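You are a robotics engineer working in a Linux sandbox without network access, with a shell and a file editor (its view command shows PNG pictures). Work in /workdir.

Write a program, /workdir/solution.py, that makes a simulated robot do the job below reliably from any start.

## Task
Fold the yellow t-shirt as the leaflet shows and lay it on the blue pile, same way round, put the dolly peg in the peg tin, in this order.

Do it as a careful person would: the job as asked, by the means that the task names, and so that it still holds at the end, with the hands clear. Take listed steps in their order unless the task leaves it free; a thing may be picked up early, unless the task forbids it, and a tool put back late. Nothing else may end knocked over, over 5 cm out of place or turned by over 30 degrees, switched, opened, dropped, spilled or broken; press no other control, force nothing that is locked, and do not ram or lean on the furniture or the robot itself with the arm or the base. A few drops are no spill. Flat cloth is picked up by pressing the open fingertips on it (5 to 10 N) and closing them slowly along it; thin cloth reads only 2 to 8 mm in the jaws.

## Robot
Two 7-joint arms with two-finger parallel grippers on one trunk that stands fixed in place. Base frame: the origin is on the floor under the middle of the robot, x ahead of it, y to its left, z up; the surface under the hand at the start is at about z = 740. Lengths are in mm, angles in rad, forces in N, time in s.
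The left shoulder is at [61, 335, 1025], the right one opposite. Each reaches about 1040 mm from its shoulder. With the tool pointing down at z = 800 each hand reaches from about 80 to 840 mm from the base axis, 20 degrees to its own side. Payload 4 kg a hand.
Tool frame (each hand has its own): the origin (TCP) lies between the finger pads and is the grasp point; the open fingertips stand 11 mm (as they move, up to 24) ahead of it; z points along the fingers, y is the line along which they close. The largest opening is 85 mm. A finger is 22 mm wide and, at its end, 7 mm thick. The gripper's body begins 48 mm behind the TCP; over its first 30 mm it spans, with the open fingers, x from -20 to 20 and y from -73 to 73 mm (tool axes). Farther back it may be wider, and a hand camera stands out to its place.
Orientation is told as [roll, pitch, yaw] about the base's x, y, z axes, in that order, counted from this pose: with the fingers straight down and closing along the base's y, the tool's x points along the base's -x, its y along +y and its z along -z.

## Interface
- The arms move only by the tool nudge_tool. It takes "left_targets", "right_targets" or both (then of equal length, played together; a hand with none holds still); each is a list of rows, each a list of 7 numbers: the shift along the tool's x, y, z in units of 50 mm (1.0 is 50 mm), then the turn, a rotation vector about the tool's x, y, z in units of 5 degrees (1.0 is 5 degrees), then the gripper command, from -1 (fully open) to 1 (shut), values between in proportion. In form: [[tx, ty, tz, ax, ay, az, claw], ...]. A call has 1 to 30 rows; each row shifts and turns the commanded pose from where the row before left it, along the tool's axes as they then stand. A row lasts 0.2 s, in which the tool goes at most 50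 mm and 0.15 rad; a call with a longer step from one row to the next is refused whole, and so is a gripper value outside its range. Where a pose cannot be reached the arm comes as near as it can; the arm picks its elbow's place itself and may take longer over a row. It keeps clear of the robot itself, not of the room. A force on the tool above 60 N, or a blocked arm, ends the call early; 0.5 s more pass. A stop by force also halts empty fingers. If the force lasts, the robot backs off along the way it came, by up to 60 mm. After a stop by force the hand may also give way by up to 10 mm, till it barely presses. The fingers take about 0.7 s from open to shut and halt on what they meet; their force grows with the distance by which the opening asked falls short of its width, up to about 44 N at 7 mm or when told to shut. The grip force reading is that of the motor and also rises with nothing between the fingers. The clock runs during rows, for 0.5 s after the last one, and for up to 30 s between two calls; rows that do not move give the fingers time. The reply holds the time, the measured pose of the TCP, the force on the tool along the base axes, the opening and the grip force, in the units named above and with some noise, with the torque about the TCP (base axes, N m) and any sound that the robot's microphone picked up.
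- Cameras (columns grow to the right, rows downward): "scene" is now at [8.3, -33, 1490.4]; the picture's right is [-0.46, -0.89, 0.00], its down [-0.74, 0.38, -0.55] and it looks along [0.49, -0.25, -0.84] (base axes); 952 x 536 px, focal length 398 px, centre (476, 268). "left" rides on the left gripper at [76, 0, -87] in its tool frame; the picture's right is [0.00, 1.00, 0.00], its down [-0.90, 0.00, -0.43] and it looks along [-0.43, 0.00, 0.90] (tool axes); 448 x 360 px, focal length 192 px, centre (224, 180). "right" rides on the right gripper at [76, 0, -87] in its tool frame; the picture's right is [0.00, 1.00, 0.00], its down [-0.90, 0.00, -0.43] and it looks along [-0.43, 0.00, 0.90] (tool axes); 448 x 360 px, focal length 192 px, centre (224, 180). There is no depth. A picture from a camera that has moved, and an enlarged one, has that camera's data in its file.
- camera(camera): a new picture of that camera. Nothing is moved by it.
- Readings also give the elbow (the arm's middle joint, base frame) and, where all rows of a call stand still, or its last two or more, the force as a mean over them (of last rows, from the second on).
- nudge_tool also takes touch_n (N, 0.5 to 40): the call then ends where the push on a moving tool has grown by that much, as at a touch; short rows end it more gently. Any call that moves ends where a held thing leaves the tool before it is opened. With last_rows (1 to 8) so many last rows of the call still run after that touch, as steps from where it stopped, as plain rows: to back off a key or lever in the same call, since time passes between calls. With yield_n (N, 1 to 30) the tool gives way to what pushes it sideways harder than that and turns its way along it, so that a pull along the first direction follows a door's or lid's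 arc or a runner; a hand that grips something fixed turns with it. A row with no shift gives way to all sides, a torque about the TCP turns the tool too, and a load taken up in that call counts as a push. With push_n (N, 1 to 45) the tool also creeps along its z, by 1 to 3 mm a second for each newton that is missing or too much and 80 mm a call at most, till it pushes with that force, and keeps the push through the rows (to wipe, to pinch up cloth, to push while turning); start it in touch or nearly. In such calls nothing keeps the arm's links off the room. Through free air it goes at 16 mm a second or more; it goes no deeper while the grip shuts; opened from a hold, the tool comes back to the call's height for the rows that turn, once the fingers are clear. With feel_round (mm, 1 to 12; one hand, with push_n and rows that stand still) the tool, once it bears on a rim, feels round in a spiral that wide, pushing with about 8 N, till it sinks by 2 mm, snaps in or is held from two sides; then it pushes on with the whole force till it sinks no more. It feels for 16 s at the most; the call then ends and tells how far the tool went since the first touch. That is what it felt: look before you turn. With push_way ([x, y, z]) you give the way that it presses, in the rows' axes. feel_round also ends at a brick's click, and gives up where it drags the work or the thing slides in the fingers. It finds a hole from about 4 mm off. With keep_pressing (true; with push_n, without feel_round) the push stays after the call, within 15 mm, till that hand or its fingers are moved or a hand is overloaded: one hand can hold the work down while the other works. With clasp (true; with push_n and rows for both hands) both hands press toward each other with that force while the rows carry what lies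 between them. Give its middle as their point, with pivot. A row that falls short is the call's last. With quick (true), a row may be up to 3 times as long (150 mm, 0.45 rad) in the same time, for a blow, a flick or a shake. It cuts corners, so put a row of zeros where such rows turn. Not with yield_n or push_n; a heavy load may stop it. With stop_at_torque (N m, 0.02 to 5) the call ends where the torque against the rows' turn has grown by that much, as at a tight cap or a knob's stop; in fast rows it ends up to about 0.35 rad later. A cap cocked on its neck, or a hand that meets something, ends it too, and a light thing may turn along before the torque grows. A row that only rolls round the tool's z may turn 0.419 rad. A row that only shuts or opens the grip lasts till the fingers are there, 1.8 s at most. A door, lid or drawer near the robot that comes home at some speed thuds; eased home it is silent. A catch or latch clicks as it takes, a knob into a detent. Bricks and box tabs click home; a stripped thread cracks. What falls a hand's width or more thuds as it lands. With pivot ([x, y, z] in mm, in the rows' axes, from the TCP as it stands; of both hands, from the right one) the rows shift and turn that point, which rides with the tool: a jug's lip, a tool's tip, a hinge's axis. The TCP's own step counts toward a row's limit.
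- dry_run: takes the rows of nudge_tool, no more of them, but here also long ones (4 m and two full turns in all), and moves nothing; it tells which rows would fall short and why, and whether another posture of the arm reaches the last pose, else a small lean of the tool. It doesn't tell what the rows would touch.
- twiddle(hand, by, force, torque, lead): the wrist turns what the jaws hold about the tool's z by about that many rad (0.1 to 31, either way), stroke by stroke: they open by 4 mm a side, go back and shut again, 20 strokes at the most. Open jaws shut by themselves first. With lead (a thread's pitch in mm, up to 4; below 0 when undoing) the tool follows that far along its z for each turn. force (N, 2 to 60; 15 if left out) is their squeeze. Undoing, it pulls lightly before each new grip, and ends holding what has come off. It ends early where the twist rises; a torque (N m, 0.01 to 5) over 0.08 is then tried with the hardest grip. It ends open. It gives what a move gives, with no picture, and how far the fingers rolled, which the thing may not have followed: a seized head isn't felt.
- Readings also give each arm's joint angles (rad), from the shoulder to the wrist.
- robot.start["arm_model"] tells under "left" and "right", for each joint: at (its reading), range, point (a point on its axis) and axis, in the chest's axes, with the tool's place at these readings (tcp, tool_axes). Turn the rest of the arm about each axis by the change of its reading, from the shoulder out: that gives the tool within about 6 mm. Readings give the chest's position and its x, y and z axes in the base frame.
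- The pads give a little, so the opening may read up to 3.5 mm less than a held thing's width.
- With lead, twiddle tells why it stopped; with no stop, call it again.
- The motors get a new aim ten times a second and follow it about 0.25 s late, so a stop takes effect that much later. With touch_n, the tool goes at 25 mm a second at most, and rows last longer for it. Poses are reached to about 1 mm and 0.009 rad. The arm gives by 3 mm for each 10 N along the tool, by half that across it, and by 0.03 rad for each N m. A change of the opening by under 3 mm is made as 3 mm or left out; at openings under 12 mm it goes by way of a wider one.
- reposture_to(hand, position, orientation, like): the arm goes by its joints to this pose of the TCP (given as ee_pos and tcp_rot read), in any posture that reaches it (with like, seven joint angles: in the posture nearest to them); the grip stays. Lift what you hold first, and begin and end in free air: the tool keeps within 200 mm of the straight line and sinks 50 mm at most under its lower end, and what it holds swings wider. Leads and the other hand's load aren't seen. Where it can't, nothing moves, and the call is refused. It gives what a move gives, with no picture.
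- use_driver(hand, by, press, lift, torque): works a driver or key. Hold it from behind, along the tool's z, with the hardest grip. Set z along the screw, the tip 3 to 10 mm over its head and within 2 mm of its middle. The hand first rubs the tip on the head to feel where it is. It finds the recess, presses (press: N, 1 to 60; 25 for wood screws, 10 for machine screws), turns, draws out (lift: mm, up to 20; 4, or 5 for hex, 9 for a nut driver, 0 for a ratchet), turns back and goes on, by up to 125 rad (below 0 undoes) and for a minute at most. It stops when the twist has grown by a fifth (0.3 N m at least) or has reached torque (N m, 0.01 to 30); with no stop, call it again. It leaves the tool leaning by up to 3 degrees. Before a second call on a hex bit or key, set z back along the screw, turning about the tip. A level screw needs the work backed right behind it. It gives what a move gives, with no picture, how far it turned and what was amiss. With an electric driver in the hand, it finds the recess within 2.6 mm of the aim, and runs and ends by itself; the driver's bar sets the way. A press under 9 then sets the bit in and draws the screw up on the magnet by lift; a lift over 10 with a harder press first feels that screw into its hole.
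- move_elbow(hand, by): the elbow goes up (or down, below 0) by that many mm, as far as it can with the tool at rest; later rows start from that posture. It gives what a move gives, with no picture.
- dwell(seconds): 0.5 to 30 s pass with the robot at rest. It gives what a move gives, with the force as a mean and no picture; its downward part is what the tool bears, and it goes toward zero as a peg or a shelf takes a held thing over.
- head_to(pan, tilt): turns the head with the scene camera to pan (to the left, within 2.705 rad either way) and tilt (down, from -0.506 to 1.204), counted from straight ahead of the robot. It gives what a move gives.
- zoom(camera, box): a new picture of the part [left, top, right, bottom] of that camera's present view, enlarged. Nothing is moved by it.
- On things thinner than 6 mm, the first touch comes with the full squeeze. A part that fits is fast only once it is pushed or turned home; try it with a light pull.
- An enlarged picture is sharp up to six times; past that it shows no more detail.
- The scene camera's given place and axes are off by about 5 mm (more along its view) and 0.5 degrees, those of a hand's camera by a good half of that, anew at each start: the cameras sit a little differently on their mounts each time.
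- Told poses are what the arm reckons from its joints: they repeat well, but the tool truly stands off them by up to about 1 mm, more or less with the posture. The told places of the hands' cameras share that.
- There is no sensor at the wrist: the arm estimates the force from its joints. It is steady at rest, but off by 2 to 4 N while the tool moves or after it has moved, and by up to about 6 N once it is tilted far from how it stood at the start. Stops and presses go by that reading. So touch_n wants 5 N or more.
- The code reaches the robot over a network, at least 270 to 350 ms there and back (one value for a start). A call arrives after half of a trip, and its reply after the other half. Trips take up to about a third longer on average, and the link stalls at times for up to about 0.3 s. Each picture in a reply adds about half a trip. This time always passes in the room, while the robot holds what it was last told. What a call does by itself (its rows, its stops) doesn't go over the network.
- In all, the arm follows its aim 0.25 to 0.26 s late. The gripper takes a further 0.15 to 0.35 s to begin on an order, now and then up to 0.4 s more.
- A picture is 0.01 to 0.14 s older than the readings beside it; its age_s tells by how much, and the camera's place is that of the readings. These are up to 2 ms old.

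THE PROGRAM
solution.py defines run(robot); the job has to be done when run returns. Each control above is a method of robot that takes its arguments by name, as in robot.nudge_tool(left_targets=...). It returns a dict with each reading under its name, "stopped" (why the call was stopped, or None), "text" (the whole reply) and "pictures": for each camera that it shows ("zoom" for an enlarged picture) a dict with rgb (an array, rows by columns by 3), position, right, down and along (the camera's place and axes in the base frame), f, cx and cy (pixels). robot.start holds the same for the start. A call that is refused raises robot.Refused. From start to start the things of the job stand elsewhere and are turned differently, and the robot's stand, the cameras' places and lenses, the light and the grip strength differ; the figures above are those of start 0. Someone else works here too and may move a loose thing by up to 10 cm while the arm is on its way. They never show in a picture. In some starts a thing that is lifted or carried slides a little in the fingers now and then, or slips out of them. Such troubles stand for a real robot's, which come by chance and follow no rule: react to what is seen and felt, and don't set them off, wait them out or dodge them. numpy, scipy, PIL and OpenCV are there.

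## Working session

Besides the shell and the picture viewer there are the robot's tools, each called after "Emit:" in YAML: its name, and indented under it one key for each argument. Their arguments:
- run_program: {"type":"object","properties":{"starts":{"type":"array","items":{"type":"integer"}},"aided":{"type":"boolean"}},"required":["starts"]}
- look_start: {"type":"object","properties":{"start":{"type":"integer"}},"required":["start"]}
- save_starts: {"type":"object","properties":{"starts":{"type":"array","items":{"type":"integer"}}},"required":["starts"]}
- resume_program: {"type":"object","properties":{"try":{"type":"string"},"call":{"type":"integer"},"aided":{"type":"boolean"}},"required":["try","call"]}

Start 0 reads:
time: 0.0
left_ee_pos: [531.1, 113.4, 990.6]
left_tcp_rot: [0.0, 0.0, 0.0]
left_ft_force: [0.0, 0.0, 0.0]
left_moment: [0.0, 0.0, 0.0]
left_width: 85.2
left_grip_force: 0.1
left_joint angles: [0.12, 0.604, -0.553, 1.293, 0.312, 1.33, 2.473]
left_elbow: [295.0, 307.9, 1373.0]
right_ee_pos: [502.4, -374.9, 1036.0]
right_tcp_rot: [0.0, -0.002, 0.0]
right_ft_force: [0.0, 0.0, 0.0]
right_moment: [0.0, 0.0, 0.0]
right_width: 85.2
right_grip_force: 0.2
right_joint angles: [0.531, 0.438, 0.969, 1.503, -0.363, 1.391, -2.684]
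right_elbow: [222.0, -243.9, 1403.9]
chest position: [-0.0, 0.0, 1024.9]
chest axes: [[1.0, 0.0, 0.0], [0.0, 1.0, 0.0], [0.0, 0.0, 1.0]]
head pan, tilt: [-0.473, 0.99]
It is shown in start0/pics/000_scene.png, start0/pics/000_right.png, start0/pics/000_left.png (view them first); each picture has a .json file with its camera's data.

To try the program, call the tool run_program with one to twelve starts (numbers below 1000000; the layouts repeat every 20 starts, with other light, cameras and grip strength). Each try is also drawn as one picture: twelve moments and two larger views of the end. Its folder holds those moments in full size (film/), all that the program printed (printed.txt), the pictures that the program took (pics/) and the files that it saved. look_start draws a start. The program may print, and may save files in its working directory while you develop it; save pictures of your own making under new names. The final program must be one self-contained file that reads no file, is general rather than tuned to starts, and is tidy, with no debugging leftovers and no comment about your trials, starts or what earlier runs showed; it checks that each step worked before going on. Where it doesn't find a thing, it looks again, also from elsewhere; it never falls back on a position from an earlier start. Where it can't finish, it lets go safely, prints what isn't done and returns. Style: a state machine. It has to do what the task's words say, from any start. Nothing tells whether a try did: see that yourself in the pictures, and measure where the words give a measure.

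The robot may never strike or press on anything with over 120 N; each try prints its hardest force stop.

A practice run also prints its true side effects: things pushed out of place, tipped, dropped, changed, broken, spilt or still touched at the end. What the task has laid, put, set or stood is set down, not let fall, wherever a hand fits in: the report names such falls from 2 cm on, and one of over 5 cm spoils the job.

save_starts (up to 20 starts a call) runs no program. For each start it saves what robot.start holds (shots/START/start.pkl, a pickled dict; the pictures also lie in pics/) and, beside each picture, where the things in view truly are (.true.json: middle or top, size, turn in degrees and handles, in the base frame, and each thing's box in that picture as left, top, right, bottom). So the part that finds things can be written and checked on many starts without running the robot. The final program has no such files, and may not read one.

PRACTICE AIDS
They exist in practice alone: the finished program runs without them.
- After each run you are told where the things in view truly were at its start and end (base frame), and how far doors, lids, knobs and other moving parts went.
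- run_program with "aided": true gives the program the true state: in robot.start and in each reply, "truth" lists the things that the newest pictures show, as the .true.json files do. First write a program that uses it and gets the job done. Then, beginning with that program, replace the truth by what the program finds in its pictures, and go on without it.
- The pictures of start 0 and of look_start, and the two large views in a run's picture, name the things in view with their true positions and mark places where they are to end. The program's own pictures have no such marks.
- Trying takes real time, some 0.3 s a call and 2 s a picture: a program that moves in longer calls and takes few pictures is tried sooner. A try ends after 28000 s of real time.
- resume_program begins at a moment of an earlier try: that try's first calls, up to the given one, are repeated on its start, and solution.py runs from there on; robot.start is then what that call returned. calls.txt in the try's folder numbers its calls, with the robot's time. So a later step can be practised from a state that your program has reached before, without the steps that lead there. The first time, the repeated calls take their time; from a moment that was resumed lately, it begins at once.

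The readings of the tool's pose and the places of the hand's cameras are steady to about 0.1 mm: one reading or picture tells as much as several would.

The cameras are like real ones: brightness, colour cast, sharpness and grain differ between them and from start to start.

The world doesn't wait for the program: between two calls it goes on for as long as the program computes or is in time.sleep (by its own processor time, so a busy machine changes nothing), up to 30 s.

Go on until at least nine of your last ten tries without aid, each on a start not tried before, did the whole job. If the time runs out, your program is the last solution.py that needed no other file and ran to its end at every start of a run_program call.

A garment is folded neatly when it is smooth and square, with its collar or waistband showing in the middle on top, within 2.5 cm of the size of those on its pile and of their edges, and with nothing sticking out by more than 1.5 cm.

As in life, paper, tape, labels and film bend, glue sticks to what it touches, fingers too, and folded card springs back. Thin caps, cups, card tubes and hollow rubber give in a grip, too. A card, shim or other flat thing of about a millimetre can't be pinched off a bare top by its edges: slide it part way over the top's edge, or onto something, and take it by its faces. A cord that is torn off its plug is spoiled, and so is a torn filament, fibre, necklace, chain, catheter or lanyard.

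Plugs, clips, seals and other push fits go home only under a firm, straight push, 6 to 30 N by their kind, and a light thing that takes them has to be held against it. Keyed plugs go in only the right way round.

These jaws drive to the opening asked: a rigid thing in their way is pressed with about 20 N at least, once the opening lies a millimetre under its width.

```bash
cd /workdir; ls -laR . | head -50; cat start0/pics/*.json; nproc; free -g; python3 -V
```

```text
.:
total 16
drwxr-xr-x  4 agent agent 4096 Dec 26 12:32 .
drwxr-xr-x 22 root  root  4096 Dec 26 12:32 ..
drwxr-xr-x  2 agent agent 4096 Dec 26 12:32 pics
drwxr-xr-x  3 agent agent 4096 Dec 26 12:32 start0

./pics:
total 8
drwxr-xr-x 2 agent agent 4096 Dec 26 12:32 .
drwxr-xr-x 4 agent agent 4096 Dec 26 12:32 ..

./start0:
total 12
drwxr-xr-x 3 agent agent 4096 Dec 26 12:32 .
drwxr-xr-x 4 agent agent 4096 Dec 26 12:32 ..
drwxr-xr-x 2 agent agent 4096 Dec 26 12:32 pics

./start0/pics:
total 1236
drwxr-xr-x 2 agent agent   4096 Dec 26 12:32 .
drwxr-xr-x 3 agent agent   4096 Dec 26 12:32 ..
-rw-r--r-- 1 agent agent    192 Jan  1  1970 000_left.json
-rw-r--r-- 1 agent agent 248983 Jan  1  1970 000_left.png
-rw-r--r-- 1 agent agent    194 Jan  1  1970 000_right.json
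-rw-r--r-- 1 agent agent 231793 Jan  1  1970 000_right.png
-rw-r--r-- 1 agent agent    195 Jan  1  1970 000_scene.json
-rw-r--r-- 1 agent agent 761731 Jan  1  1970 000_scene.png
{"position": [455.0, 113.6, 1077.7], "right": [-0.0025, 1.0, 0.0001], "down": [0.9025, 0.0022, 0.4307], "along": [0.4307, 0.0012, -0.9025], "f": 191.7, "cx": 224.0, "cy": 180.0, "age_s": 0.03}{"position": [426.7, -374.8, 1121.8], "right": [-0.0034, 1.0, 0.0001], "down": [0.9021, 0.0031, 0.4316], "along": [0.4316, 0.0015, -0.9021], "f": 191.7, "cx": 224.0, "cy": 180.0, "age_s": 0.037}{"position": [8.3, -33.0, 1490.4], "right": [-0.4557, -0.8901, 0.0], "down": [-0.7437, 0.3807, -0.5495], "along": [0.4891, -0.2504, -0.8355], "f": 397.7, "cx": 476.0, "cy": 268.0, "age_s": 0.052}2
               total        used        free      shared  buff/cache   available
Mem:               3           0           3           0           0           3
Swap:              0           0           0
Python 3.13.15
```

View /workdir/start0/pics/000_scene.png

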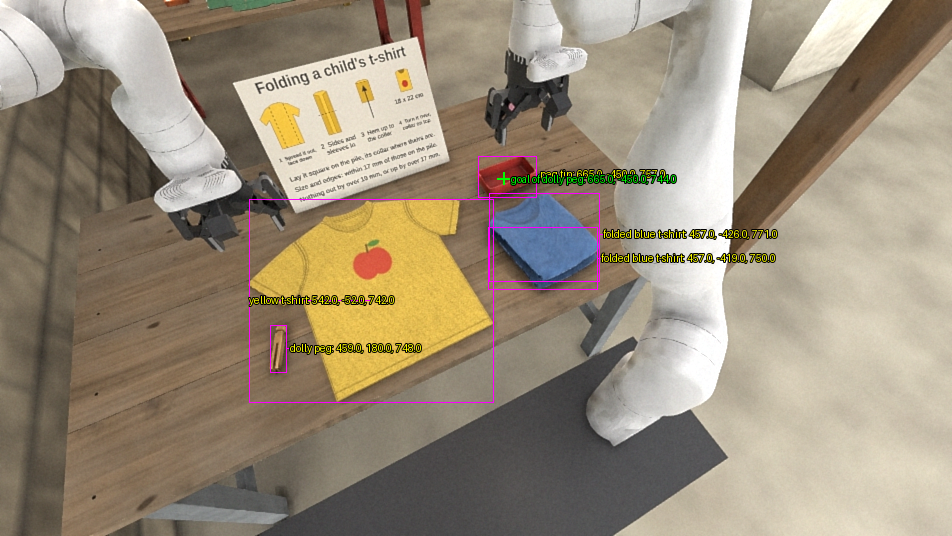

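View /workdir/start0/pics/000_right.png

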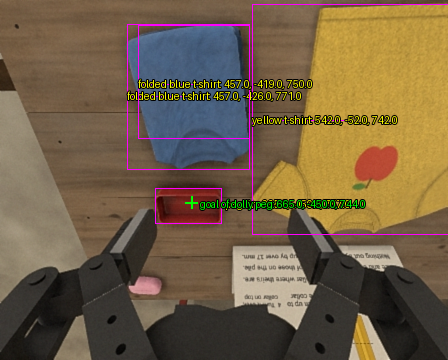

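View /workdir/start0/pics/000_left.png

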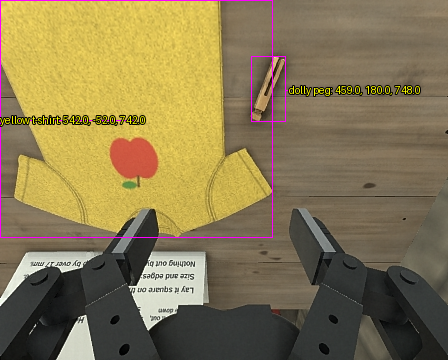

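Emit:
save_starts:
  starts: [0,1,2,3,4,5,6,7,8,9,10,11,12,13,14,15,16,17,18,19]

```text
shots/0: start.pkl, pics/000_scene.true.json, pics/000_right.true.json, pics/000_left.true.json
shots/1: start.pkl, pics/000_scene.true.json, pics/000_right.true.json, pics/000_left.true.json
shots/2: start.pkl, pics/000_scene.true.json, pics/000_right.true.json, pics/000_left.true.json
shots/3: start.pkl, pics/000_scene.true.json, pics/000_right.true.json, pics/000_left.true.json
shots/4: start.pkl, pics/000_scene.true.json, pics/000_right.true.json, pics/000_left.true.json
shots/5: start.pkl, pics/000_scene.true.json, pics/000_right.true.json, pics/000_left.true.json
shots/6: start.pkl, pics/000_scene.true.json, pics/000_right.true.json, pics/000_left.true.json
shots/7: start.pkl, pics/000_scene.true.json, pics/000_right.true.json, pics/000_left.true.json
shots/8: start.pkl, pics/000_scene.true.json, pics/000_right.true.json, pics/000_left.true.json
shots/9: start.pkl, pics/000_scene.true.json, pics/000_right.true.json, pics/000_left.true.json
shots/10: start.pkl, pics/000_scene.true.json, pics/000_right.true.json, pics/000_left.true.json
shots/11: start.pkl, pics/000_scene.true.json, pics/000_right.true.json, pics/000_left.true.json
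shots/12: start.pkl, pics/000_scene.true.json, pics/000_right.true.json, pics/000_left.true.json
shots/13: start.pkl, pics/000_scene.true.json, pics/000_right.true.json, pics/000_left.true.json
shots/14: start.pkl, pics/000_scene.true.json, pics/000_right.true.json, pics/000_left.true.json
shots/15: start.pkl, pics/000_scene.true.json, pics/000_right.true.json, pics/000_left.true.json
shots/16: start.pkl, pics/000_scene.true.json, pics/000_right.true.json, pics/000_left.true.json
shots/17: start.pkl, pics/000_scene.true.json, pics/000_right.true.json, pics/000_left.true.json
shots/18: start.pkl, pics/000_scene.true.json, pics/000_right.true.json, pics/000_left.true.json
shots/19: start.pkl, pics/000_scene.true.json, pics/000_right.true.json, pics/000_left.true.json
```

```bash
cd /workdir; ls shots/0 shots/0/pics; cat shots/0/pics/000_scene.true.json; python3 -c "
import pickle
d=pickle.load(open('shots/0/start.pkl','rb'))
for k,v in d.items():
    if k!='pictures': print(k, v)
print({k:list(v.keys()) for k,v in d['pictures'].items()})
"
mkdir -p tmp
python3 -c "
import pickle,cv2,numpy as np
ims=[]
for i in range(20):
    d=pickle.load(open(f'shots/{i}/start.pkl','rb'))
    im=d['pictures']['scene']['rgb'][:,:,::-1].copy()
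    cv2.putText(im,str(i),(10,40),0,1.2,(0,0,255),2)
    ims.append(im)
for k in range(0,20,4):
    cv2.imwrite(f'tmp/m{k//4}.png',np.vstack([np.hstack(ims[k:k+2]),np.hstack(ims[k+2:k+4])]))
im=ims[0][20:230,220:470]
cv2.imwrite('tmp/leaf.png',cv2.resize(im,None,fx=5,fy=5,interpolation=cv2.INTER_CUBIC))
"
```

```text
shots/0:
pics
start.pkl

shots/0/pics:
000_left.json
000_left.png
000_left.true.json
000_right.json
000_right.png
000_right.true.json
000_scene.json
000_scene.png
000_scene.true.json
{"time_s": 0.0, "things": [{"name": "yellow t-shirt", "centre": [542.0, -52.0, 742.0], "corners": [[315.0, -225.0, 742.0], [664.0, -301.0, 743.0], [650.0, 204.0, 743.0], [306.0, 108.0, 742.0]], "top_z": 748.0, "own_corners": [[306.0, 108.0, 742.0], [315.0, -225.0, 742.0], [664.0, -301.0, 743.0], [650.0, 204.0, 743.0]], "lies_open": 1.0, "neck": [745.0, -46.0, 742.0], "box": [249, 199, 493, 402]}, {"name": "dolly peg", "centre": [459.0, 180.0, 748.0], "size": [92.0, 16.0, 16.0], "yaw": -19.0, "tilt": 0, "foot_top_z": [740.0, 756.0], "box": [270, 325, 286, 372]}, {"name": "peg tin", "top": [665.0, -450.0, 744.0], "size": [134.0, 69.0], "yaw": -90.0}, {"name": "folded blue t-shirt", "centre": [457.0, -426.0, 771.0], "size": [189.0, 229.0, 21.0], "yaw": -83.0, "tilt": 0, "foot_top_z": [761.0, 782.0], "box": [489, 193, 599, 281]}, {"name": "folded blue t-shirt", "centre": [457.0, -419.0, 750.0], "size": [189.0, 229.0, 21.0], "yaw": -86.0, "tilt": 0, "foot_top_z": [738.0, 762.0], "box": [488, 227, 597, 289]}, {"name": "peg tin", "centre": [665.0, -450.0, 757.0], "size": [140.0, 75.0, 35.0], "yaw": -90.0, "tilt": 0, "foot_top_z": [740.0, 775.0], "box": [478, 156, 536, 197]}]}stopped None
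text time: 0.0
left_ee_pos: [531.1, 113.4, 990.6]
left_tcp_rot: [0.0, 0.0, 0.0]
left_ft_force: [0.0, 0.0, 0.0]
left_moment: [0.0, 0.0, 0.0]
left_width: 85.2
left_grip_force: 0.1
left_joint angles: [0.12, 0.604, -0.553, 1.293, 0.312, 1.33, 2.473]
left_elbow: [295.0, 307.9, 1373.0]
right_ee_pos: [502.4, -374.9, 1036.0]
right_tcp_rot: [0.0, -0.002, 0.0]
right_ft_force: [0.0, 0.0, 0.0]
right_moment: [0.0, 0.0, 0.0]
right_width: 85.2
right_grip_force: 0.2
right_joint angles: [0.531, 0.438, 0.969, 1.503, -0.363, 1.391, -2.684]
right_elbow: [222.0, -243.9, 1403.9]
chest position: [-0.0, 0.0, 1024.9]
chest axes: [[1.0, 0.0, 0.0], [0.0, 1.0, 0.0], [0.0, 0.0, 1.0]]
head pan, tilt: [-0.473, 0.99]
time 0.0
left_ee_pos [531.1, 113.4, 990.6]
left_tcp_rot [0.0, 0.0, 0.0]
left_ft_force [0.0, 0.0, 0.0]
left_moment [0.0, 0.0, 0.0]
left_width 85.2
left_grip_force 0.1
left_joint angles [0.12, 0.604, -0.553, 1.293, 0.312, 1.33, 2.473]
left_elbow [295.0, 307.9, 1373.0]
right_ee_pos [502.4, -374.9, 1036.0]
right_tcp_rot [0.0, -0.002, 0.0]
right_ft_force [0.0, 0.0, 0.0]
right_moment [0.0, 0.0, 0.0]
right_width 85.2
right_grip_force 0.2
right_joint angles [0.531, 0.438, 0.969, 1.503, -0.363, 1.391, -2.684]
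right_elbow [222.0, -243.9, 1403.9]
chest position [-0.0, 0.0, 1024.9]
chest axes [[1.0, 0.0, 0.0], [0.0, 1.0, 0.0], [0.0, 0.0, 1.0]]
head pan, tilt [-0.473, 0.99]
arm_model {'left': {'at': [0.1213, 0.60371, -0.55275, 1.29277, 0.31224, 1.32994, 2.47366], 'range': [[-3.05433, 3.05433], [-2.19911, 2.19911], [-3.05433, 3.05433], [0.03491, 2.53073], [-3.05433, 3.05433], [-2.04204, 2.04204], [-3.05433, 3.05433]], 'point': [[60.0, 330.0, -128.4], [60.7, 335.3, 0.0], [180.0, 327.2, 173.2], [295.1, 307.7, 348.3], [450.6, 177.3, 300.5], [531.3, 113.4, 275.2], [531.2, 113.3, 107.7]], 'axis': [[0.0, 0.0, -1.0], [0.121, 0.9927, 0.0], [0.5635, -0.0687, 0.8233], [0.5321, 0.7925, -0.2981], [0.7623, -0.6016, -0.2387], [0.6195, 0.785, 0.0003], [0.0001, 0.0003, -1.0]], 'slides': [False, False, False, False, False, False, False], 'tcp': [531.2, 113.4, -34.3], 'tool_axes': [[-1.0, 0.0002, -0.0001], [0.0002, 1.0, 0.0003], [0.0001, 0.0003, -1.0]]}, 'right': {'at': [0.53128, 0.43825, 0.96796, 1.50255, -0.36355, 1.39033, -2.68379], 'range': [[-3.05433, 3.05433], [-2.19911, 2.19911], [-3.05433, 3.05433], [0.03491, 2.53073], [-3.05433, 3.05433], [-2.04204, 2.04204], [-3.05433, 3.05433]], 'point': [[60.0, -330.0, -128.4], [62.7, -334.6, 0.0], [142.9, -294.9, 190.5], [222.2, -244.2, 378.8], [408.5, -329.2, 339.4], [502.1, -375.0, 320.5], [502.3, -374.9, 153.0]], 'axis': [[0.0, 0.0, 1.0], [-0.5066, 0.8622, 0.0], [-0.3659, -0.215, -0.9055], [0.3559, 0.8667, -0.3496], [-0.8829, 0.4345, 0.1783], [0.4416, 0.8972, 0.0004], [-0.0012, 0.0001, 1.0]], 'slides': [False, False, False, False, False, False, False], 'tcp': [502.5, -374.9, 11.0], 'tool_axes': [[-1.0, -0.0004, -0.0012], [-0.0004, 1.0, -0.0001], [0.0012, -0.0001, -1.0]]}}
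{'scene': ['position', 'right', 'down', 'along', 'f', 'cx', 'cy', 'age_s', 'rgb'], 'right': ['position', 'right', 'down', 'along', 'f', 'cx', 'cy', 'age_s', 'rgb'], 'left': ['position', 'right', 'down', 'along', 'f', 'cx', 'cy', 'age_s', 'rgb']}
```

View /workdir/tmp/leaf.png

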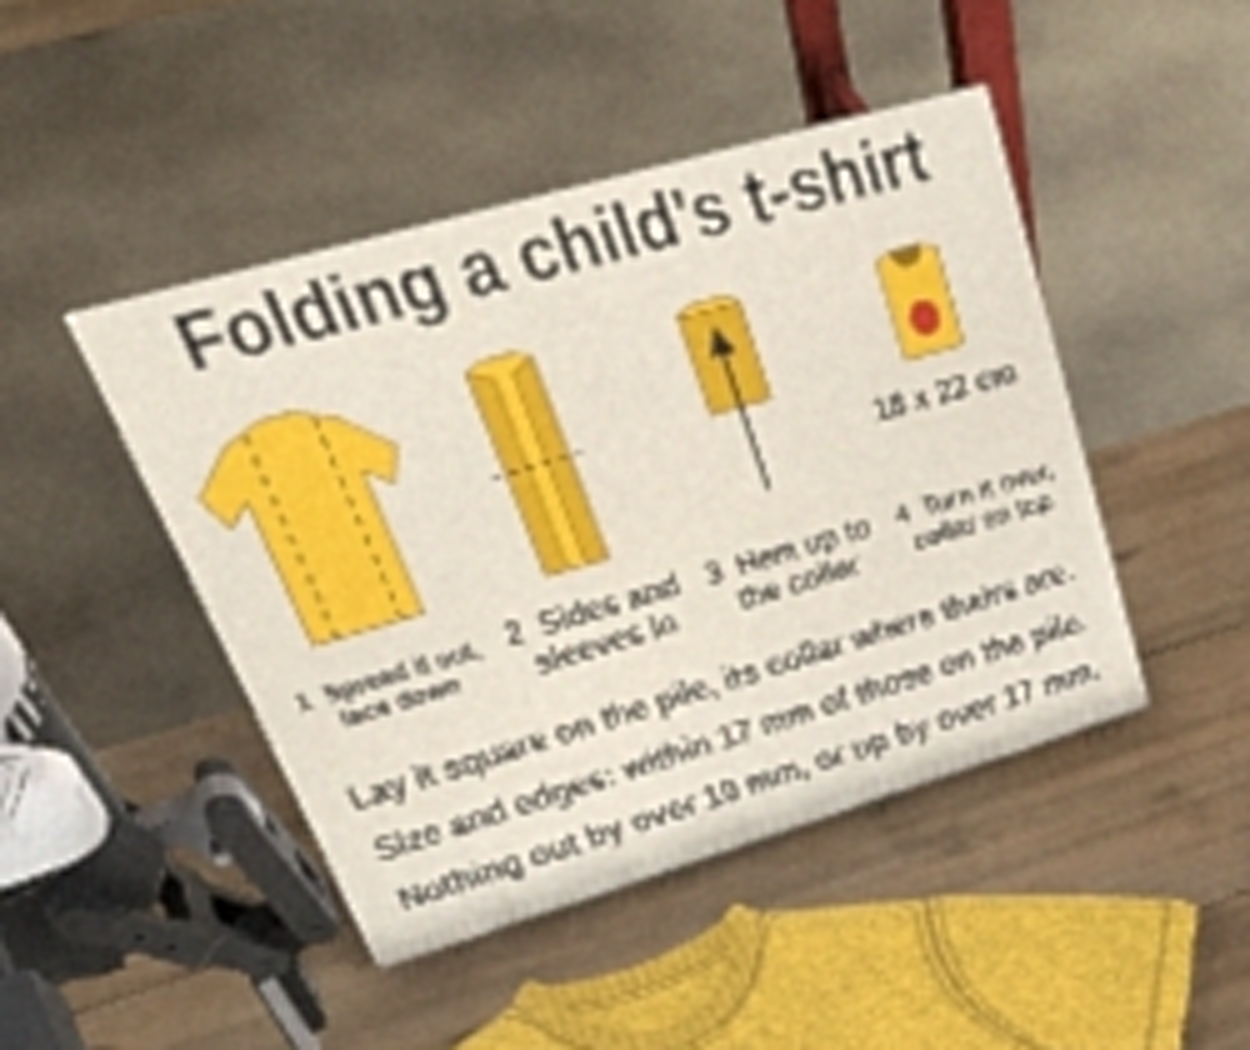

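View /workdir/tmp/m0.png

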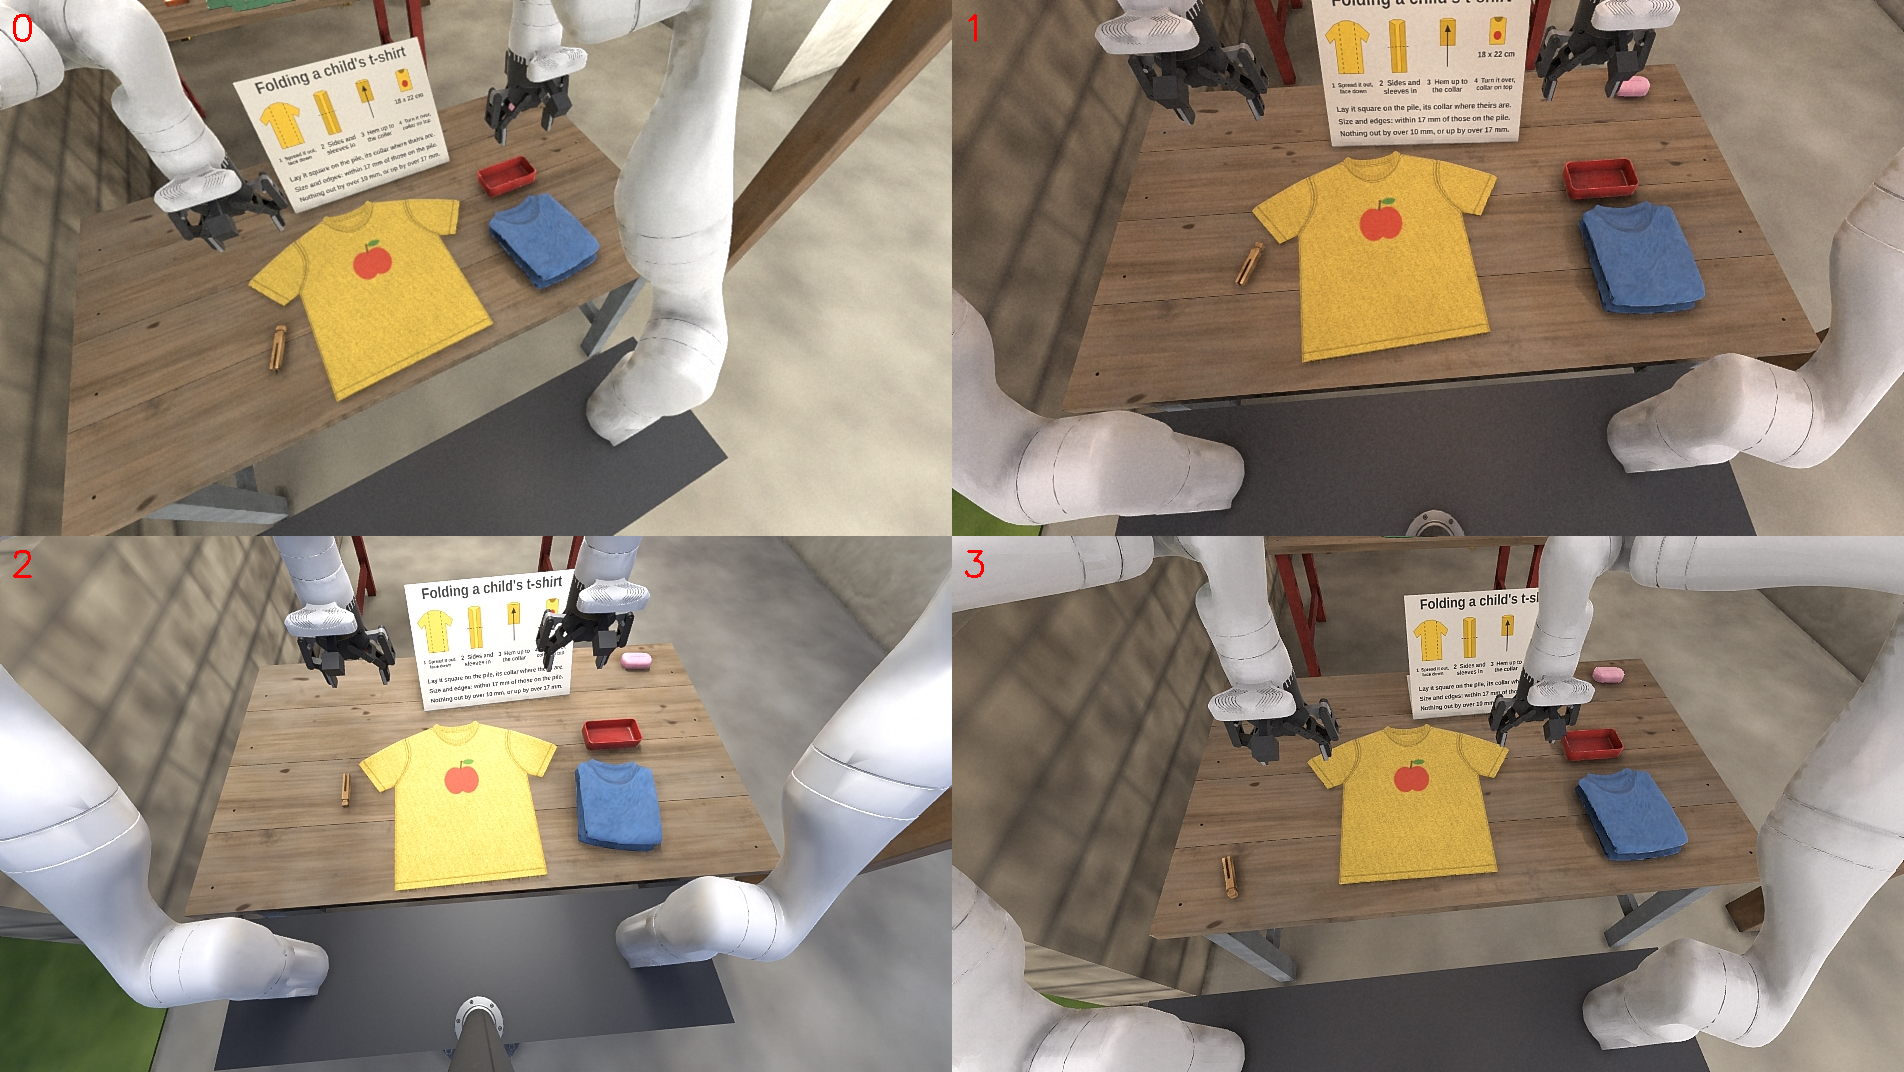

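```bash
cd /workdir; python3 -c "
import pickle,cv2,numpy as np,json
ims=[]
for i in range(4,20):
    d=pickle.load(open(f'shots/{i}/start.pkl','rb'))
    im=d['pictures']['scene']['rgb'][:,:,::-1].copy()
    cv2.putText(im,str(i),(10,40),0,1.2,(0,0,255),2)
    ims.append(cv2.resize(im,None,fx=.5,fy=.5,interpolation=cv2.INTER_AREA))
cv2.imwrite('tmp/m1.png',np.vstack([np.hstack(ims[k:k+4]) for k in range(0,16,4)]))
for i in range(20):
    t=json.load(open(f'shots/{i}/pics/000_scene.true.json'))['things']
    d=pickle.load(open(f'shots/{i}/start.pkl','rb'))
    print(i,d['left_ee_pos'],d['right_ee_pos'],d['head pan, tilt'],d['pictures']['scene']['f'],d['pictures']['left']['f'])
    for x in t:
        if 'yellow' in x['name']: print('   Y',x['centre'],x['own_corners'],x['neck'],x['top_z'])
        elif 'centre' in x: print('   ',x['name'],x['centre'],x['size'],x['yaw'])
"
```

```text
0 [531.1, 113.4, 990.6] [502.4, -374.9, 1036.0] [-0.473, 0.99] 397.7 191.7
   Y [542.0, -52.0, 742.0] [[306.0, 108.0, 742.0], [315.0, -225.0, 742.0], [664.0, -301.0, 743.0], [650.0, 204.0, 743.0]] [745.0, -46.0, 742.0] 748.0
    dolly peg [459.0, 180.0, 748.0] [92.0, 16.0, 16.0] -19.0
    folded blue t-shirt [457.0, -426.0, 771.0] [189.0, 229.0, 21.0] -83.0
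    folded blue t-shirt [457.0, -419.0, 750.0] [189.0, 229.0, 21.0] -86.0
    peg tin [665.0, -450.0, 757.0] [140.0, 75.0, 35.0] -90.0
1 [486.5, 242.2, 1059.5] [516.0, -261.6, 1034.6] [-0.077, 1.08] 430.6 191.7
   Y [472.0, 59.0, 742.0] [[227.0, 205.0, 742.0], [255.0, -127.0, 742.0], [608.0, -183.0, 743.0], [565.0, 320.0, 743.0]] [674.0, 75.0, 742.0] 748.0
    dolly peg [427.0, 313.0, 748.0] [92.0, 16.0, 16.0] -19.0
    peg tin [565.0, -400.0, 757.0] [140.0, 75.0, 35.0] -90.0
    folded blue t-shirt [383.0, -426.0, 771.0] [189.0, 229.0, 21.0] -89.0
    folded blue t-shirt [382.0, -423.0, 750.0] [189.0, 229.0, 21.0] -92.0
    leaflet [805.0, -50.0, 873.0] [420.0, 193.0, 265.0] -93.0
2 [514.7, 173.2, 1034.3] [500.1, -214.1, 1056.1] [-0.082, 1.08] 343.6 191.7
   Y [435.0, 1.0, 742.0] [[199.0, 161.0, 742.0], [209.0, -172.0, 742.0], [557.0, -248.0, 743.0], [542.0, 257.0, 743.0]] [638.0, 7.0, 742.0] 748.0
    dolly peg [455.0, 287.0, 748.0] [92.0, 16.0, 16.0] -177.0
    folded blue t-shirt [368.0, -362.0, 771.0] [189.0, 229.0, 21.0] -99.0
    folded blue t-shirt [366.0, -363.0, 750.0] [189.0, 229.0, 21.0] -102.0
    peg tin [565.0, -400.0, 757.0] [140.0, 75.0, 35.0] -90.0
    leaflet [810.0, -109.0, 873.0] [420.0, 193.0, 265.0] -86.0
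3 [433.0, 153.6, 1049.7] [489.8, -236.0, 989.0] [-0.094, 0.981] 387.5 191.7
   Y [578.0, -29.0, 742.0] [[349.0, 140.0, 742.0], [345.0, -193.0, 742.0], [690.0, -283.0, 743.0], [696.0, 222.0, 743.0]] [781.0, -32.0, 742.0] 748.0
    dolly peg [383.0, 363.0, 748.0] [92.0, 16.0, 16.0] -162.0
    folded blue t-shirt [459.0, -515.0, 771.0] [189.0, 229.0, 21.0] -86.0
    folded blue t-shirt [460.0, -509.0, 750.0] [189.0, 229.0, 21.0] -88.0
    peg tin [665.0, -500.0, 757.0] [140.0, 75.0, 35.0] -90.0
4 [451.7, 83.8, 1029.5] [482.6, -400.3, 1036.5] [-0.073, 1.07] 353.5 191.7
   Y [452.0, -47.0, 742.0] [[222.0, 121.0, 742.0], [219.0, -211.0, 742.0], [565.0, -300.0, 743.0], [569.0, 204.0, 743.0]] [655.0, -49.0, 742.0] 748.0
    dolly peg [300.0, 179.0, 748.0] [92.0, 16.0, 16.0] -107.0
    folded blue t-shirt [360.0, -410.0, 771.0] [189.0, 229.0, 21.0] -103.0
    peg tin [565.0, -450.0, 757.0] [140.0, 75.0, 35.0] -90.0
    folded blue t-shirt [359.0, -408.0, 750.0] [189.0, 229.0, 21.0] -106.0
    leaflet [809.0, -106.0, 873.0] [420.0, 193.0, 265.0] -96.0
5 [457.5, 45.8, 1000.6] [494.9, -321.5, 1026.2] [-0.22, 1.009] 379.5 191.7
   Y [533.0, -109.0, 742.0] [[300.0, 55.0, 742.0], [303.0, -278.0, 742.0], [650.0, -360.0, 743.0], [645.0, 145.0, 743.0]] [736.0, -107.0, 742.0] 748.0
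    dolly peg [392.0, 236.0, 748.0] [92.0, 16.0, 16.0] -58.0
    folded blue t-shirt [406.0, -457.0, 771.0] [189.0, 229.0, 21.0] -104.0
    folded blue t-shirt [404.0, -455.0, 750.0] [189.0, 229.0, 21.0] -107.0
    peg tin [615.0, -500.0, 757.0] [140.0, 75.0, 35.0] -90.0
    leaflet [849.0, -171.0, 873.0] [420.0, 193.0, 265.0] -94.0
6 [554.2, 293.8, 988.3] [523.7, -143.7, 1010.3] [0.154, 1.058] 344.7 191.7
   Y [469.0, 37.0, 742.0] [[238.0, 204.0, 742.0], [237.0, -129.0, 742.0], [583.0, -216.0, 743.0], [585.0, 289.0, 743.0]] [672.0, 36.0, 742.0] 749.0
    dolly peg [292.0, 329.0, 748.0] [92.0, 16.0, 16.0] -128.0
    folded blue t-shirt [339.0, -274.0, 771.0] [189.0, 229.0, 21.0] -93.0
    peg tin [565.0, -350.0, 757.0] [140.0, 75.0, 35.0] -90.0
    folded blue t-shirt [337.0, -273.0, 750.0] [189.0, 229.0, 21.0] -95.0
    leaflet [819.0, -48.0, 873.0] [420.0, 193.0, 265.0] -90.0
7 [492.3, 230.4, 1031.9] [520.3, -157.5, 1033.6] [-0.098, 1.145] 354.7 191.7
   Y [530.0, 24.0, 742.0] [[307.0, 202.0, 742.0], [291.0, -131.0, 742.0], [633.0, -233.0, 743.0], [657.0, 271.0, 743.0]] [733.0, 15.0, 742.0] 749.0
    dolly peg [452.0, 417.0, 748.0] [92.0, 16.0, 16.0] 168.0
    folded blue t-shirt [388.0, -339.0, 771.0] [189.0, 229.0, 21.0] -93.0
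    folded blue t-shirt [386.0, -339.0, 750.0] [189.0, 229.0, 21.0] -96.0
    peg tin [615.0, -400.0, 757.0] [140.0, 75.0, 35.0] -90.0
    leaflet [861.0, -151.0, 873.0] [420.0, 193.0, 265.0] -86.0
8 [465.8, 280.9, 1043.3] [500.2, -214.1, 1044.9] [-0.002, 1.08] 356.8 191.7
   Y [439.0, 69.0, 742.0] [[212.0, 242.0, 742.0], [203.0, -91.0, 742.0], [547.0, -187.0, 743.0], [561.0, 318.0, 743.0]] [642.0, 63.0, 742.0] 748.0
    dolly peg [435.0, 383.0, 748.0] [92.0, 16.0, 16.0] -42.0
    peg tin [565.0, -350.0, 757.0] [140.0, 75.0, 35.0] -90.0
    folded blue t-shirt [378.0, -365.0, 771.0] [189.0, 229.0, 21.0] -92.0
    folded blue t-shirt [377.0, -363.0, 750.0] [189.0, 229.0, 21.0] -94.0
    leaflet [811.0, 17.0, 873.0] [420.0, 193.0, 265.0] -89.0
9 [509.9, 187.6, 1021.5] [515.1, -263.7, 1011.1] [-0.192, 1.07] 351.5 191.7
   Y [483.0, 53.0, 742.0] [[255.0, 224.0, 742.0], [248.0, -109.0, 742.0], [593.0, -202.0, 743.0], [603.0, 303.0, 743.0]] [686.0, 49.0, 742.0] 748.0
    dolly peg [285.0, 287.0, 748.0] [92.0, 16.0, 16.0] -123.0
    folded blue t-shirt [403.0, -415.0, 771.0] [189.0, 229.0, 21.0] -100.0
    peg tin [615.0, -400.0, 757.0] [140.0, 75.0, 35.0] -90.0
    folded blue t-shirt [401.0, -416.0, 750.0] [189.0, 229.0, 21.0] -102.0
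    leaflet [869.0, -146.0, 873.0] [420.0, 193.0, 265.0] -86.0
10 [523.5, 346.0, 1011.1] [434.4, -151.5, 1077.1] [0.171, 1.002] 431.1 191.7
   Y [544.0, 109.0, 742.0] [[321.0, 287.0, 742.0], [304.0, -46.0, 742.0], [646.0, -149.0, 743.0], [671.0, 355.0, 743.0]] [747.0, 98.0, 742.0] 748.0
    dolly peg [463.0, 517.0, 748.0] [92.0, 16.0, 16.0] 81.0
    folded blue t-shirt [438.0, -332.0, 771.0] [189.0, 229.0, 21.0] -89.0
    folded blue t-shirt [436.0, -329.0, 750.0] [189.0, 229.0, 21.0] -92.0
    peg tin [665.0, -350.0, 757.0] [140.0, 75.0, 35.0] -90.0
11 [509.1, 188.6, 984.0] [485.0, -246.6, 1029.4] [-0.066, 0.976] 323.9 191.7
   Y [555.0, -24.0, 742.0] [[299.0, 102.0, 742.0], [354.0, -226.0, 742.0], [709.0, -254.0, 743.0], [627.0, 243.0, 743.0]] [755.0, 9.0, 742.0] 748.0
    dolly peg [468.0, 286.0, 748.0] [92.0, 16.0, 16.0] -115.0
    folded blue t-shirt [473.0, -412.0, 771.0] [189.0, 229.0, 21.0] -78.0
    folded blue t-shirt [472.0, -403.0, 750.0] [189.0, 229.0, 21.0] -81.0
    peg tin [665.0, -450.0, 757.0] [140.0, 75.0, 35.0] -90.0
12 [491.5, 233.4, 1012.3] [485.3, -244.2, 1032.9] [0.115, 1.098] 389.8 191.7
   Y [436.0, -6.0, 742.0] [[206.0, 163.0, 742.0], [203.0, -170.0, 742.0], [548.0, -260.0, 743.0], [554.0, 245.0, 743.0]] [639.0, -8.0, 742.0] 749.0
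    dolly peg [317.0, 403.0, 748.0] [92.0, 16.0, 16.0] 119.0
    folded blue t-shirt [334.0, -346.0, 771.0] [189.0, 229.0, 21.0] -88.0
    peg tin [565.0, -400.0, 757.0] [140.0, 75.0, 35.0] -90.0
    folded blue t-shirt [333.0, -342.0, 750.0] [189.0, 229.0, 21.0] -90.0
    leaflet [808.0, -13.0, 873.0] [420.0, 193.0, 265.0] -89.0
13 [470.1, 272.6, 1061.5] [502.3, -207.1, 984.0] [0.03, 1.148] 417.6 191.7
   Y [440.0, 63.0, 742.0] [[195.0, 209.0, 742.0], [224.0, -123.0, 742.0], [576.0, -178.0, 743.0], [532.0, 325.0, 743.0]] [642.0, 81.0, 742.0] 749.0
    dolly peg [304.0, 363.0, 748.0] [92.0, 16.0, 16.0] 109.0
    folded blue t-shirt [366.0, -313.0, 771.0] [189.0, 229.0, 21.0] -75.0
    peg tin [565.0, -350.0, 757.0] [140.0, 75.0, 35.0] -90.0
    folded blue t-shirt [364.0, -305.0, 750.0] [189.0, 229.0, 21.0] -77.0
    leaflet [819.0, 61.0, 873.0] [420.0, 193.0, 265.0] -89.0
14 [375.3, 25.2, 1038.4] [514.7, -358.8, 1011.8] [-0.258, 0.993] 389.6 191.7
   Y [549.0, -119.0, 742.0] [[338.0, 73.0, 742.0], [300.0, -257.0, 742.0], [634.0, -383.0, 743.0], [692.0, 119.0, 743.0]] [751.0, -142.0, 742.0] 748.0
    dolly peg [383.0, 164.0, 748.0] [92.0, 16.0, 16.0] 134.0
    folded blue t-shirt [439.0, -575.0, 771.0] [189.0, 229.0, 21.0] -88.0
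    folded blue t-shirt [437.0, -571.0, 750.0] [189.0, 229.0, 21.0] -91.0
    peg tin [665.0, -550.0, 757.0] [140.0, 75.0, 35.0] -90.0
15 [548.2, 304.2, 992.5] [441.2, -128.9, 1045.6] [0.077, 1.061] 392.3 191.7
   Y [466.0, 60.0, 742.0] [[235.0, 226.0, 742.0], [235.0, -107.0, 742.0], [581.0, -193.0, 743.0], [581.0, 312.0, 743.0]] [669.0, 60.0, 742.0] 748.0
    dolly peg [367.0, 401.0, 748.0] [92.0, 16.0, 16.0] -172.0
    folded blue t-shirt [367.0, -334.0, 771.0] [189.0, 229.0, 21.0] -69.0
    folded blue t-shirt [365.0, -330.0, 750.0] [189.0, 229.0, 21.0] -72.0
    peg tin [565.0, -350.0, 757.0] [140.0, 75.0, 35.0] -90.0
    leaflet [816.0, -55.0, 873.0] [420.0, 193.0, 265.0] -91.0
16 [512.1, 181.5, 1048.8] [491.1, -232.6, 1003.1] [-0.016, 1.063] 428.1 191.7
   Y [458.0, -29.0, 742.0] [[220.0, 128.0, 742.0], [234.0, -205.0, 742.0], [583.0, -276.0, 743.0], [562.0, 228.0, 743.0]] [661.0, -21.0, 742.0] 749.0
    dolly peg [391.0, 320.0, 748.0] [92.0, 16.0, 16.0] 38.0
    peg tin [565.0, -450.0, 757.0] [140.0, 75.0, 35.0] -90.0
    folded blue t-shirt [366.0, -467.0, 771.0] [189.0, 229.0, 21.0] -101.0
    folded blue t-shirt [365.0, -467.0, 750.0] [189.0, 229.0, 21.0] -104.0
    leaflet [802.0, -50.0, 873.0] [420.0, 193.0, 265.0] -89.0
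17 [423.5, 178.8, 1069.4] [524.4, -143.4, 1026.1] [0.047, 1.105] 377.9 191.7
   Y [420.0, 73.0, 742.0] [[189.0, 240.0, 742.0], [188.0, -93.0, 742.0], [534.0, -180.0, 743.0], [536.0, 325.0, 743.0]] [623.0, 72.0, 742.0] 748.0
    dolly peg [327.0, 361.0, 748.0] [92.0, 16.0, 16.0] 110.0
    peg tin [565.0, -350.0, 757.0] [140.0, 75.0, 35.0] -90.0
    leaflet [824.0, 8.0, 873.0] [420.0, 193.0, 265.0] -88.0
    folded blue t-shirt [352.0, -393.0, 771.0] [189.0, 229.0, 21.0] -94.0
    folded blue t-shirt [350.0, -394.0, 750.0] [189.0, 229.0, 21.0] -97.0
18 [505.1, 199.8, 984.0] [489.5, -235.8, 1016.8] [0.087, 1.047] 404.3 191.7
   Y [497.0, -7.0, 742.0] [[266.0, 159.0, 742.0], [266.0, -174.0, 742.0], [612.0, -260.0, 743.0], [612.0, 245.0, 743.0]] [700.0, -7.0, 742.0] 748.0
    dolly peg [459.0, 395.0, 748.0] [92.0, 16.0, 16.0] -46.0
    folded blue t-shirt [380.0, -356.0, 771.0] [189.0, 229.0, 21.0] -90.0
    folded blue t-shirt [379.0, -354.0, 750.0] [189.0, 229.0, 21.0] -93.0
    peg tin [615.0, -400.0, 757.0] [140.0, 75.0, 35.0] -90.0
    leaflet [879.0, 7.0, 873.0] [420.0, 193.0, 265.0] -90.0
19 [497.9, 219.0, 984.3] [507.9, -193.4, 1034.2] [0.211, 1.147] 409.4 191.7
   Y [483.0, 37.0, 742.0] [[252.0, 203.0, 742.0], [252.0, -130.0, 742.0], [598.0, -216.0, 743.0], [598.0, 289.0, 743.0]] [686.0, 37.0, 742.0] 749.0
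    dolly peg [495.0, 409.0, 748.0] [92.0, 16.0, 16.0] 167.0
    folded blue t-shirt [388.0, -406.0, 771.0] [189.0, 229.0, 21.0] -88.0
    peg tin [615.0, -400.0, 757.0] [140.0, 75.0, 35.0] -90.0
    folded blue t-shirt [386.0, -402.0, 750.0] [189.0, 229.0, 21.0] -91.0
    leaflet [862.0, 52.0, 873.0] [420.0, 193.0, 265.0] -90.0
```

View /workdir/tmp/m1.png

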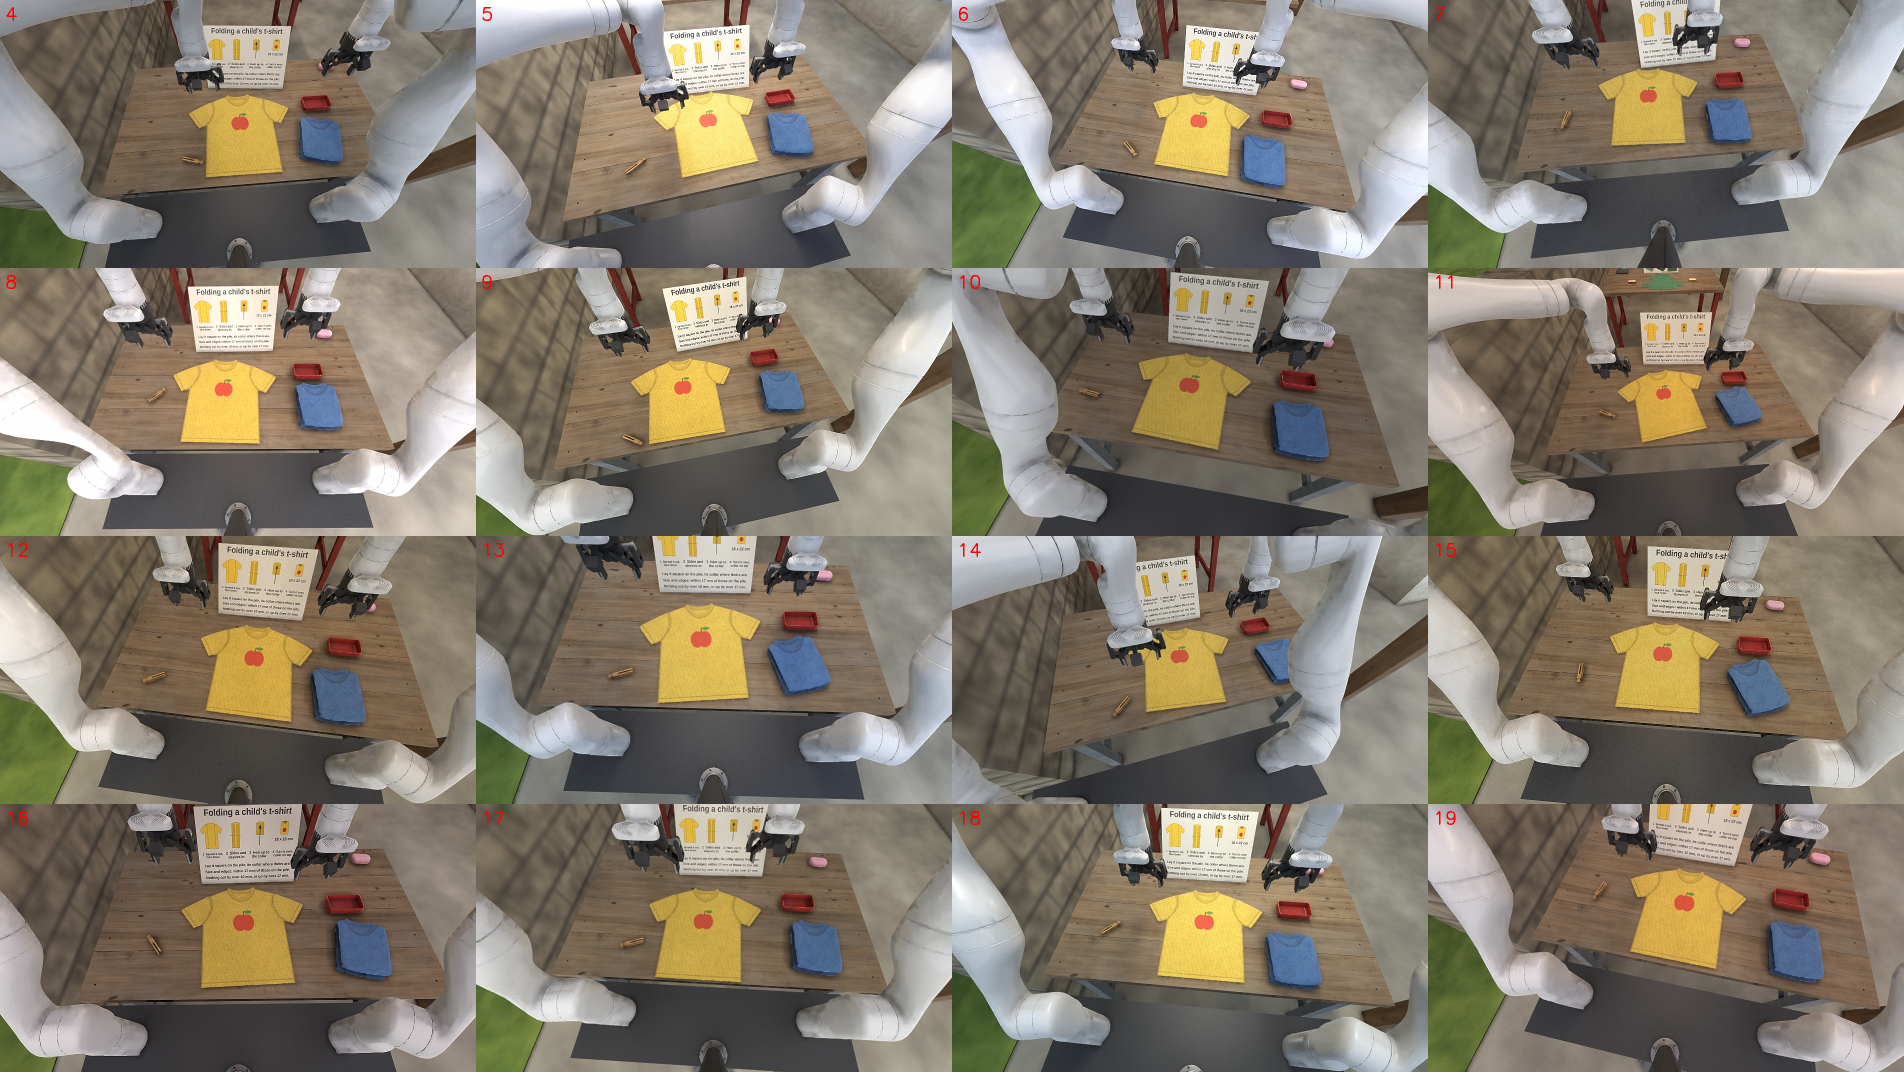

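```bash
cd /workdir; cat > tmp/rect.py <<'E'
import pickle,cv2,numpy as np,json,sys
def rect(pic,z,x0,x1,y0,y1,s):
    xs=np.arange(x1,x0,-s); ys=np.arange(y1,y0,-s)
    X,Y=np.meshgrid(xs,ys,indexing='ij')
    P=np.stack([X,Y,np.full_like(X,z)],-1)-np.array(pic['position'])
    d=P@np.array(pic['along'])
    u=pic['cx']+pic['f']*(P@np.array(pic['right']))/d-.5
    v=pic['cy']+pic['f']*(P@np.array(pic['down']))/d-.5
    return cv2.remap(pic['rgb'],u.astype('f4'),v.astype('f4'),cv2.INTER_CUBIC)
if __name__=='__main__':
    d=pickle.load(open('shots/19/start.pkl','rb'))
    im=rect(d['pictures']['scene'],742.,100.,1000.,-800.,800.,1.)[:,:,::-1].copy()
    for x in range(100,1000,100):
        cv2.line(im,(0,1000-x),(1600,1000-x),(255,255,255),1);cv2.putText(im,str(x),(0,1000-x),0,.5,(255,255,255))
    for y in range(-800,800,100):
        cv2.line(im,(800-y,0),(800-y,900),(255,255,255),1);cv2.putText(im,str(y),(800-y,20),0,.5,(255,255,255))
    cv2.imwrite('tmp/r.png',im)
E
python3 tmp/rect.py
```

```text
(no output)
```

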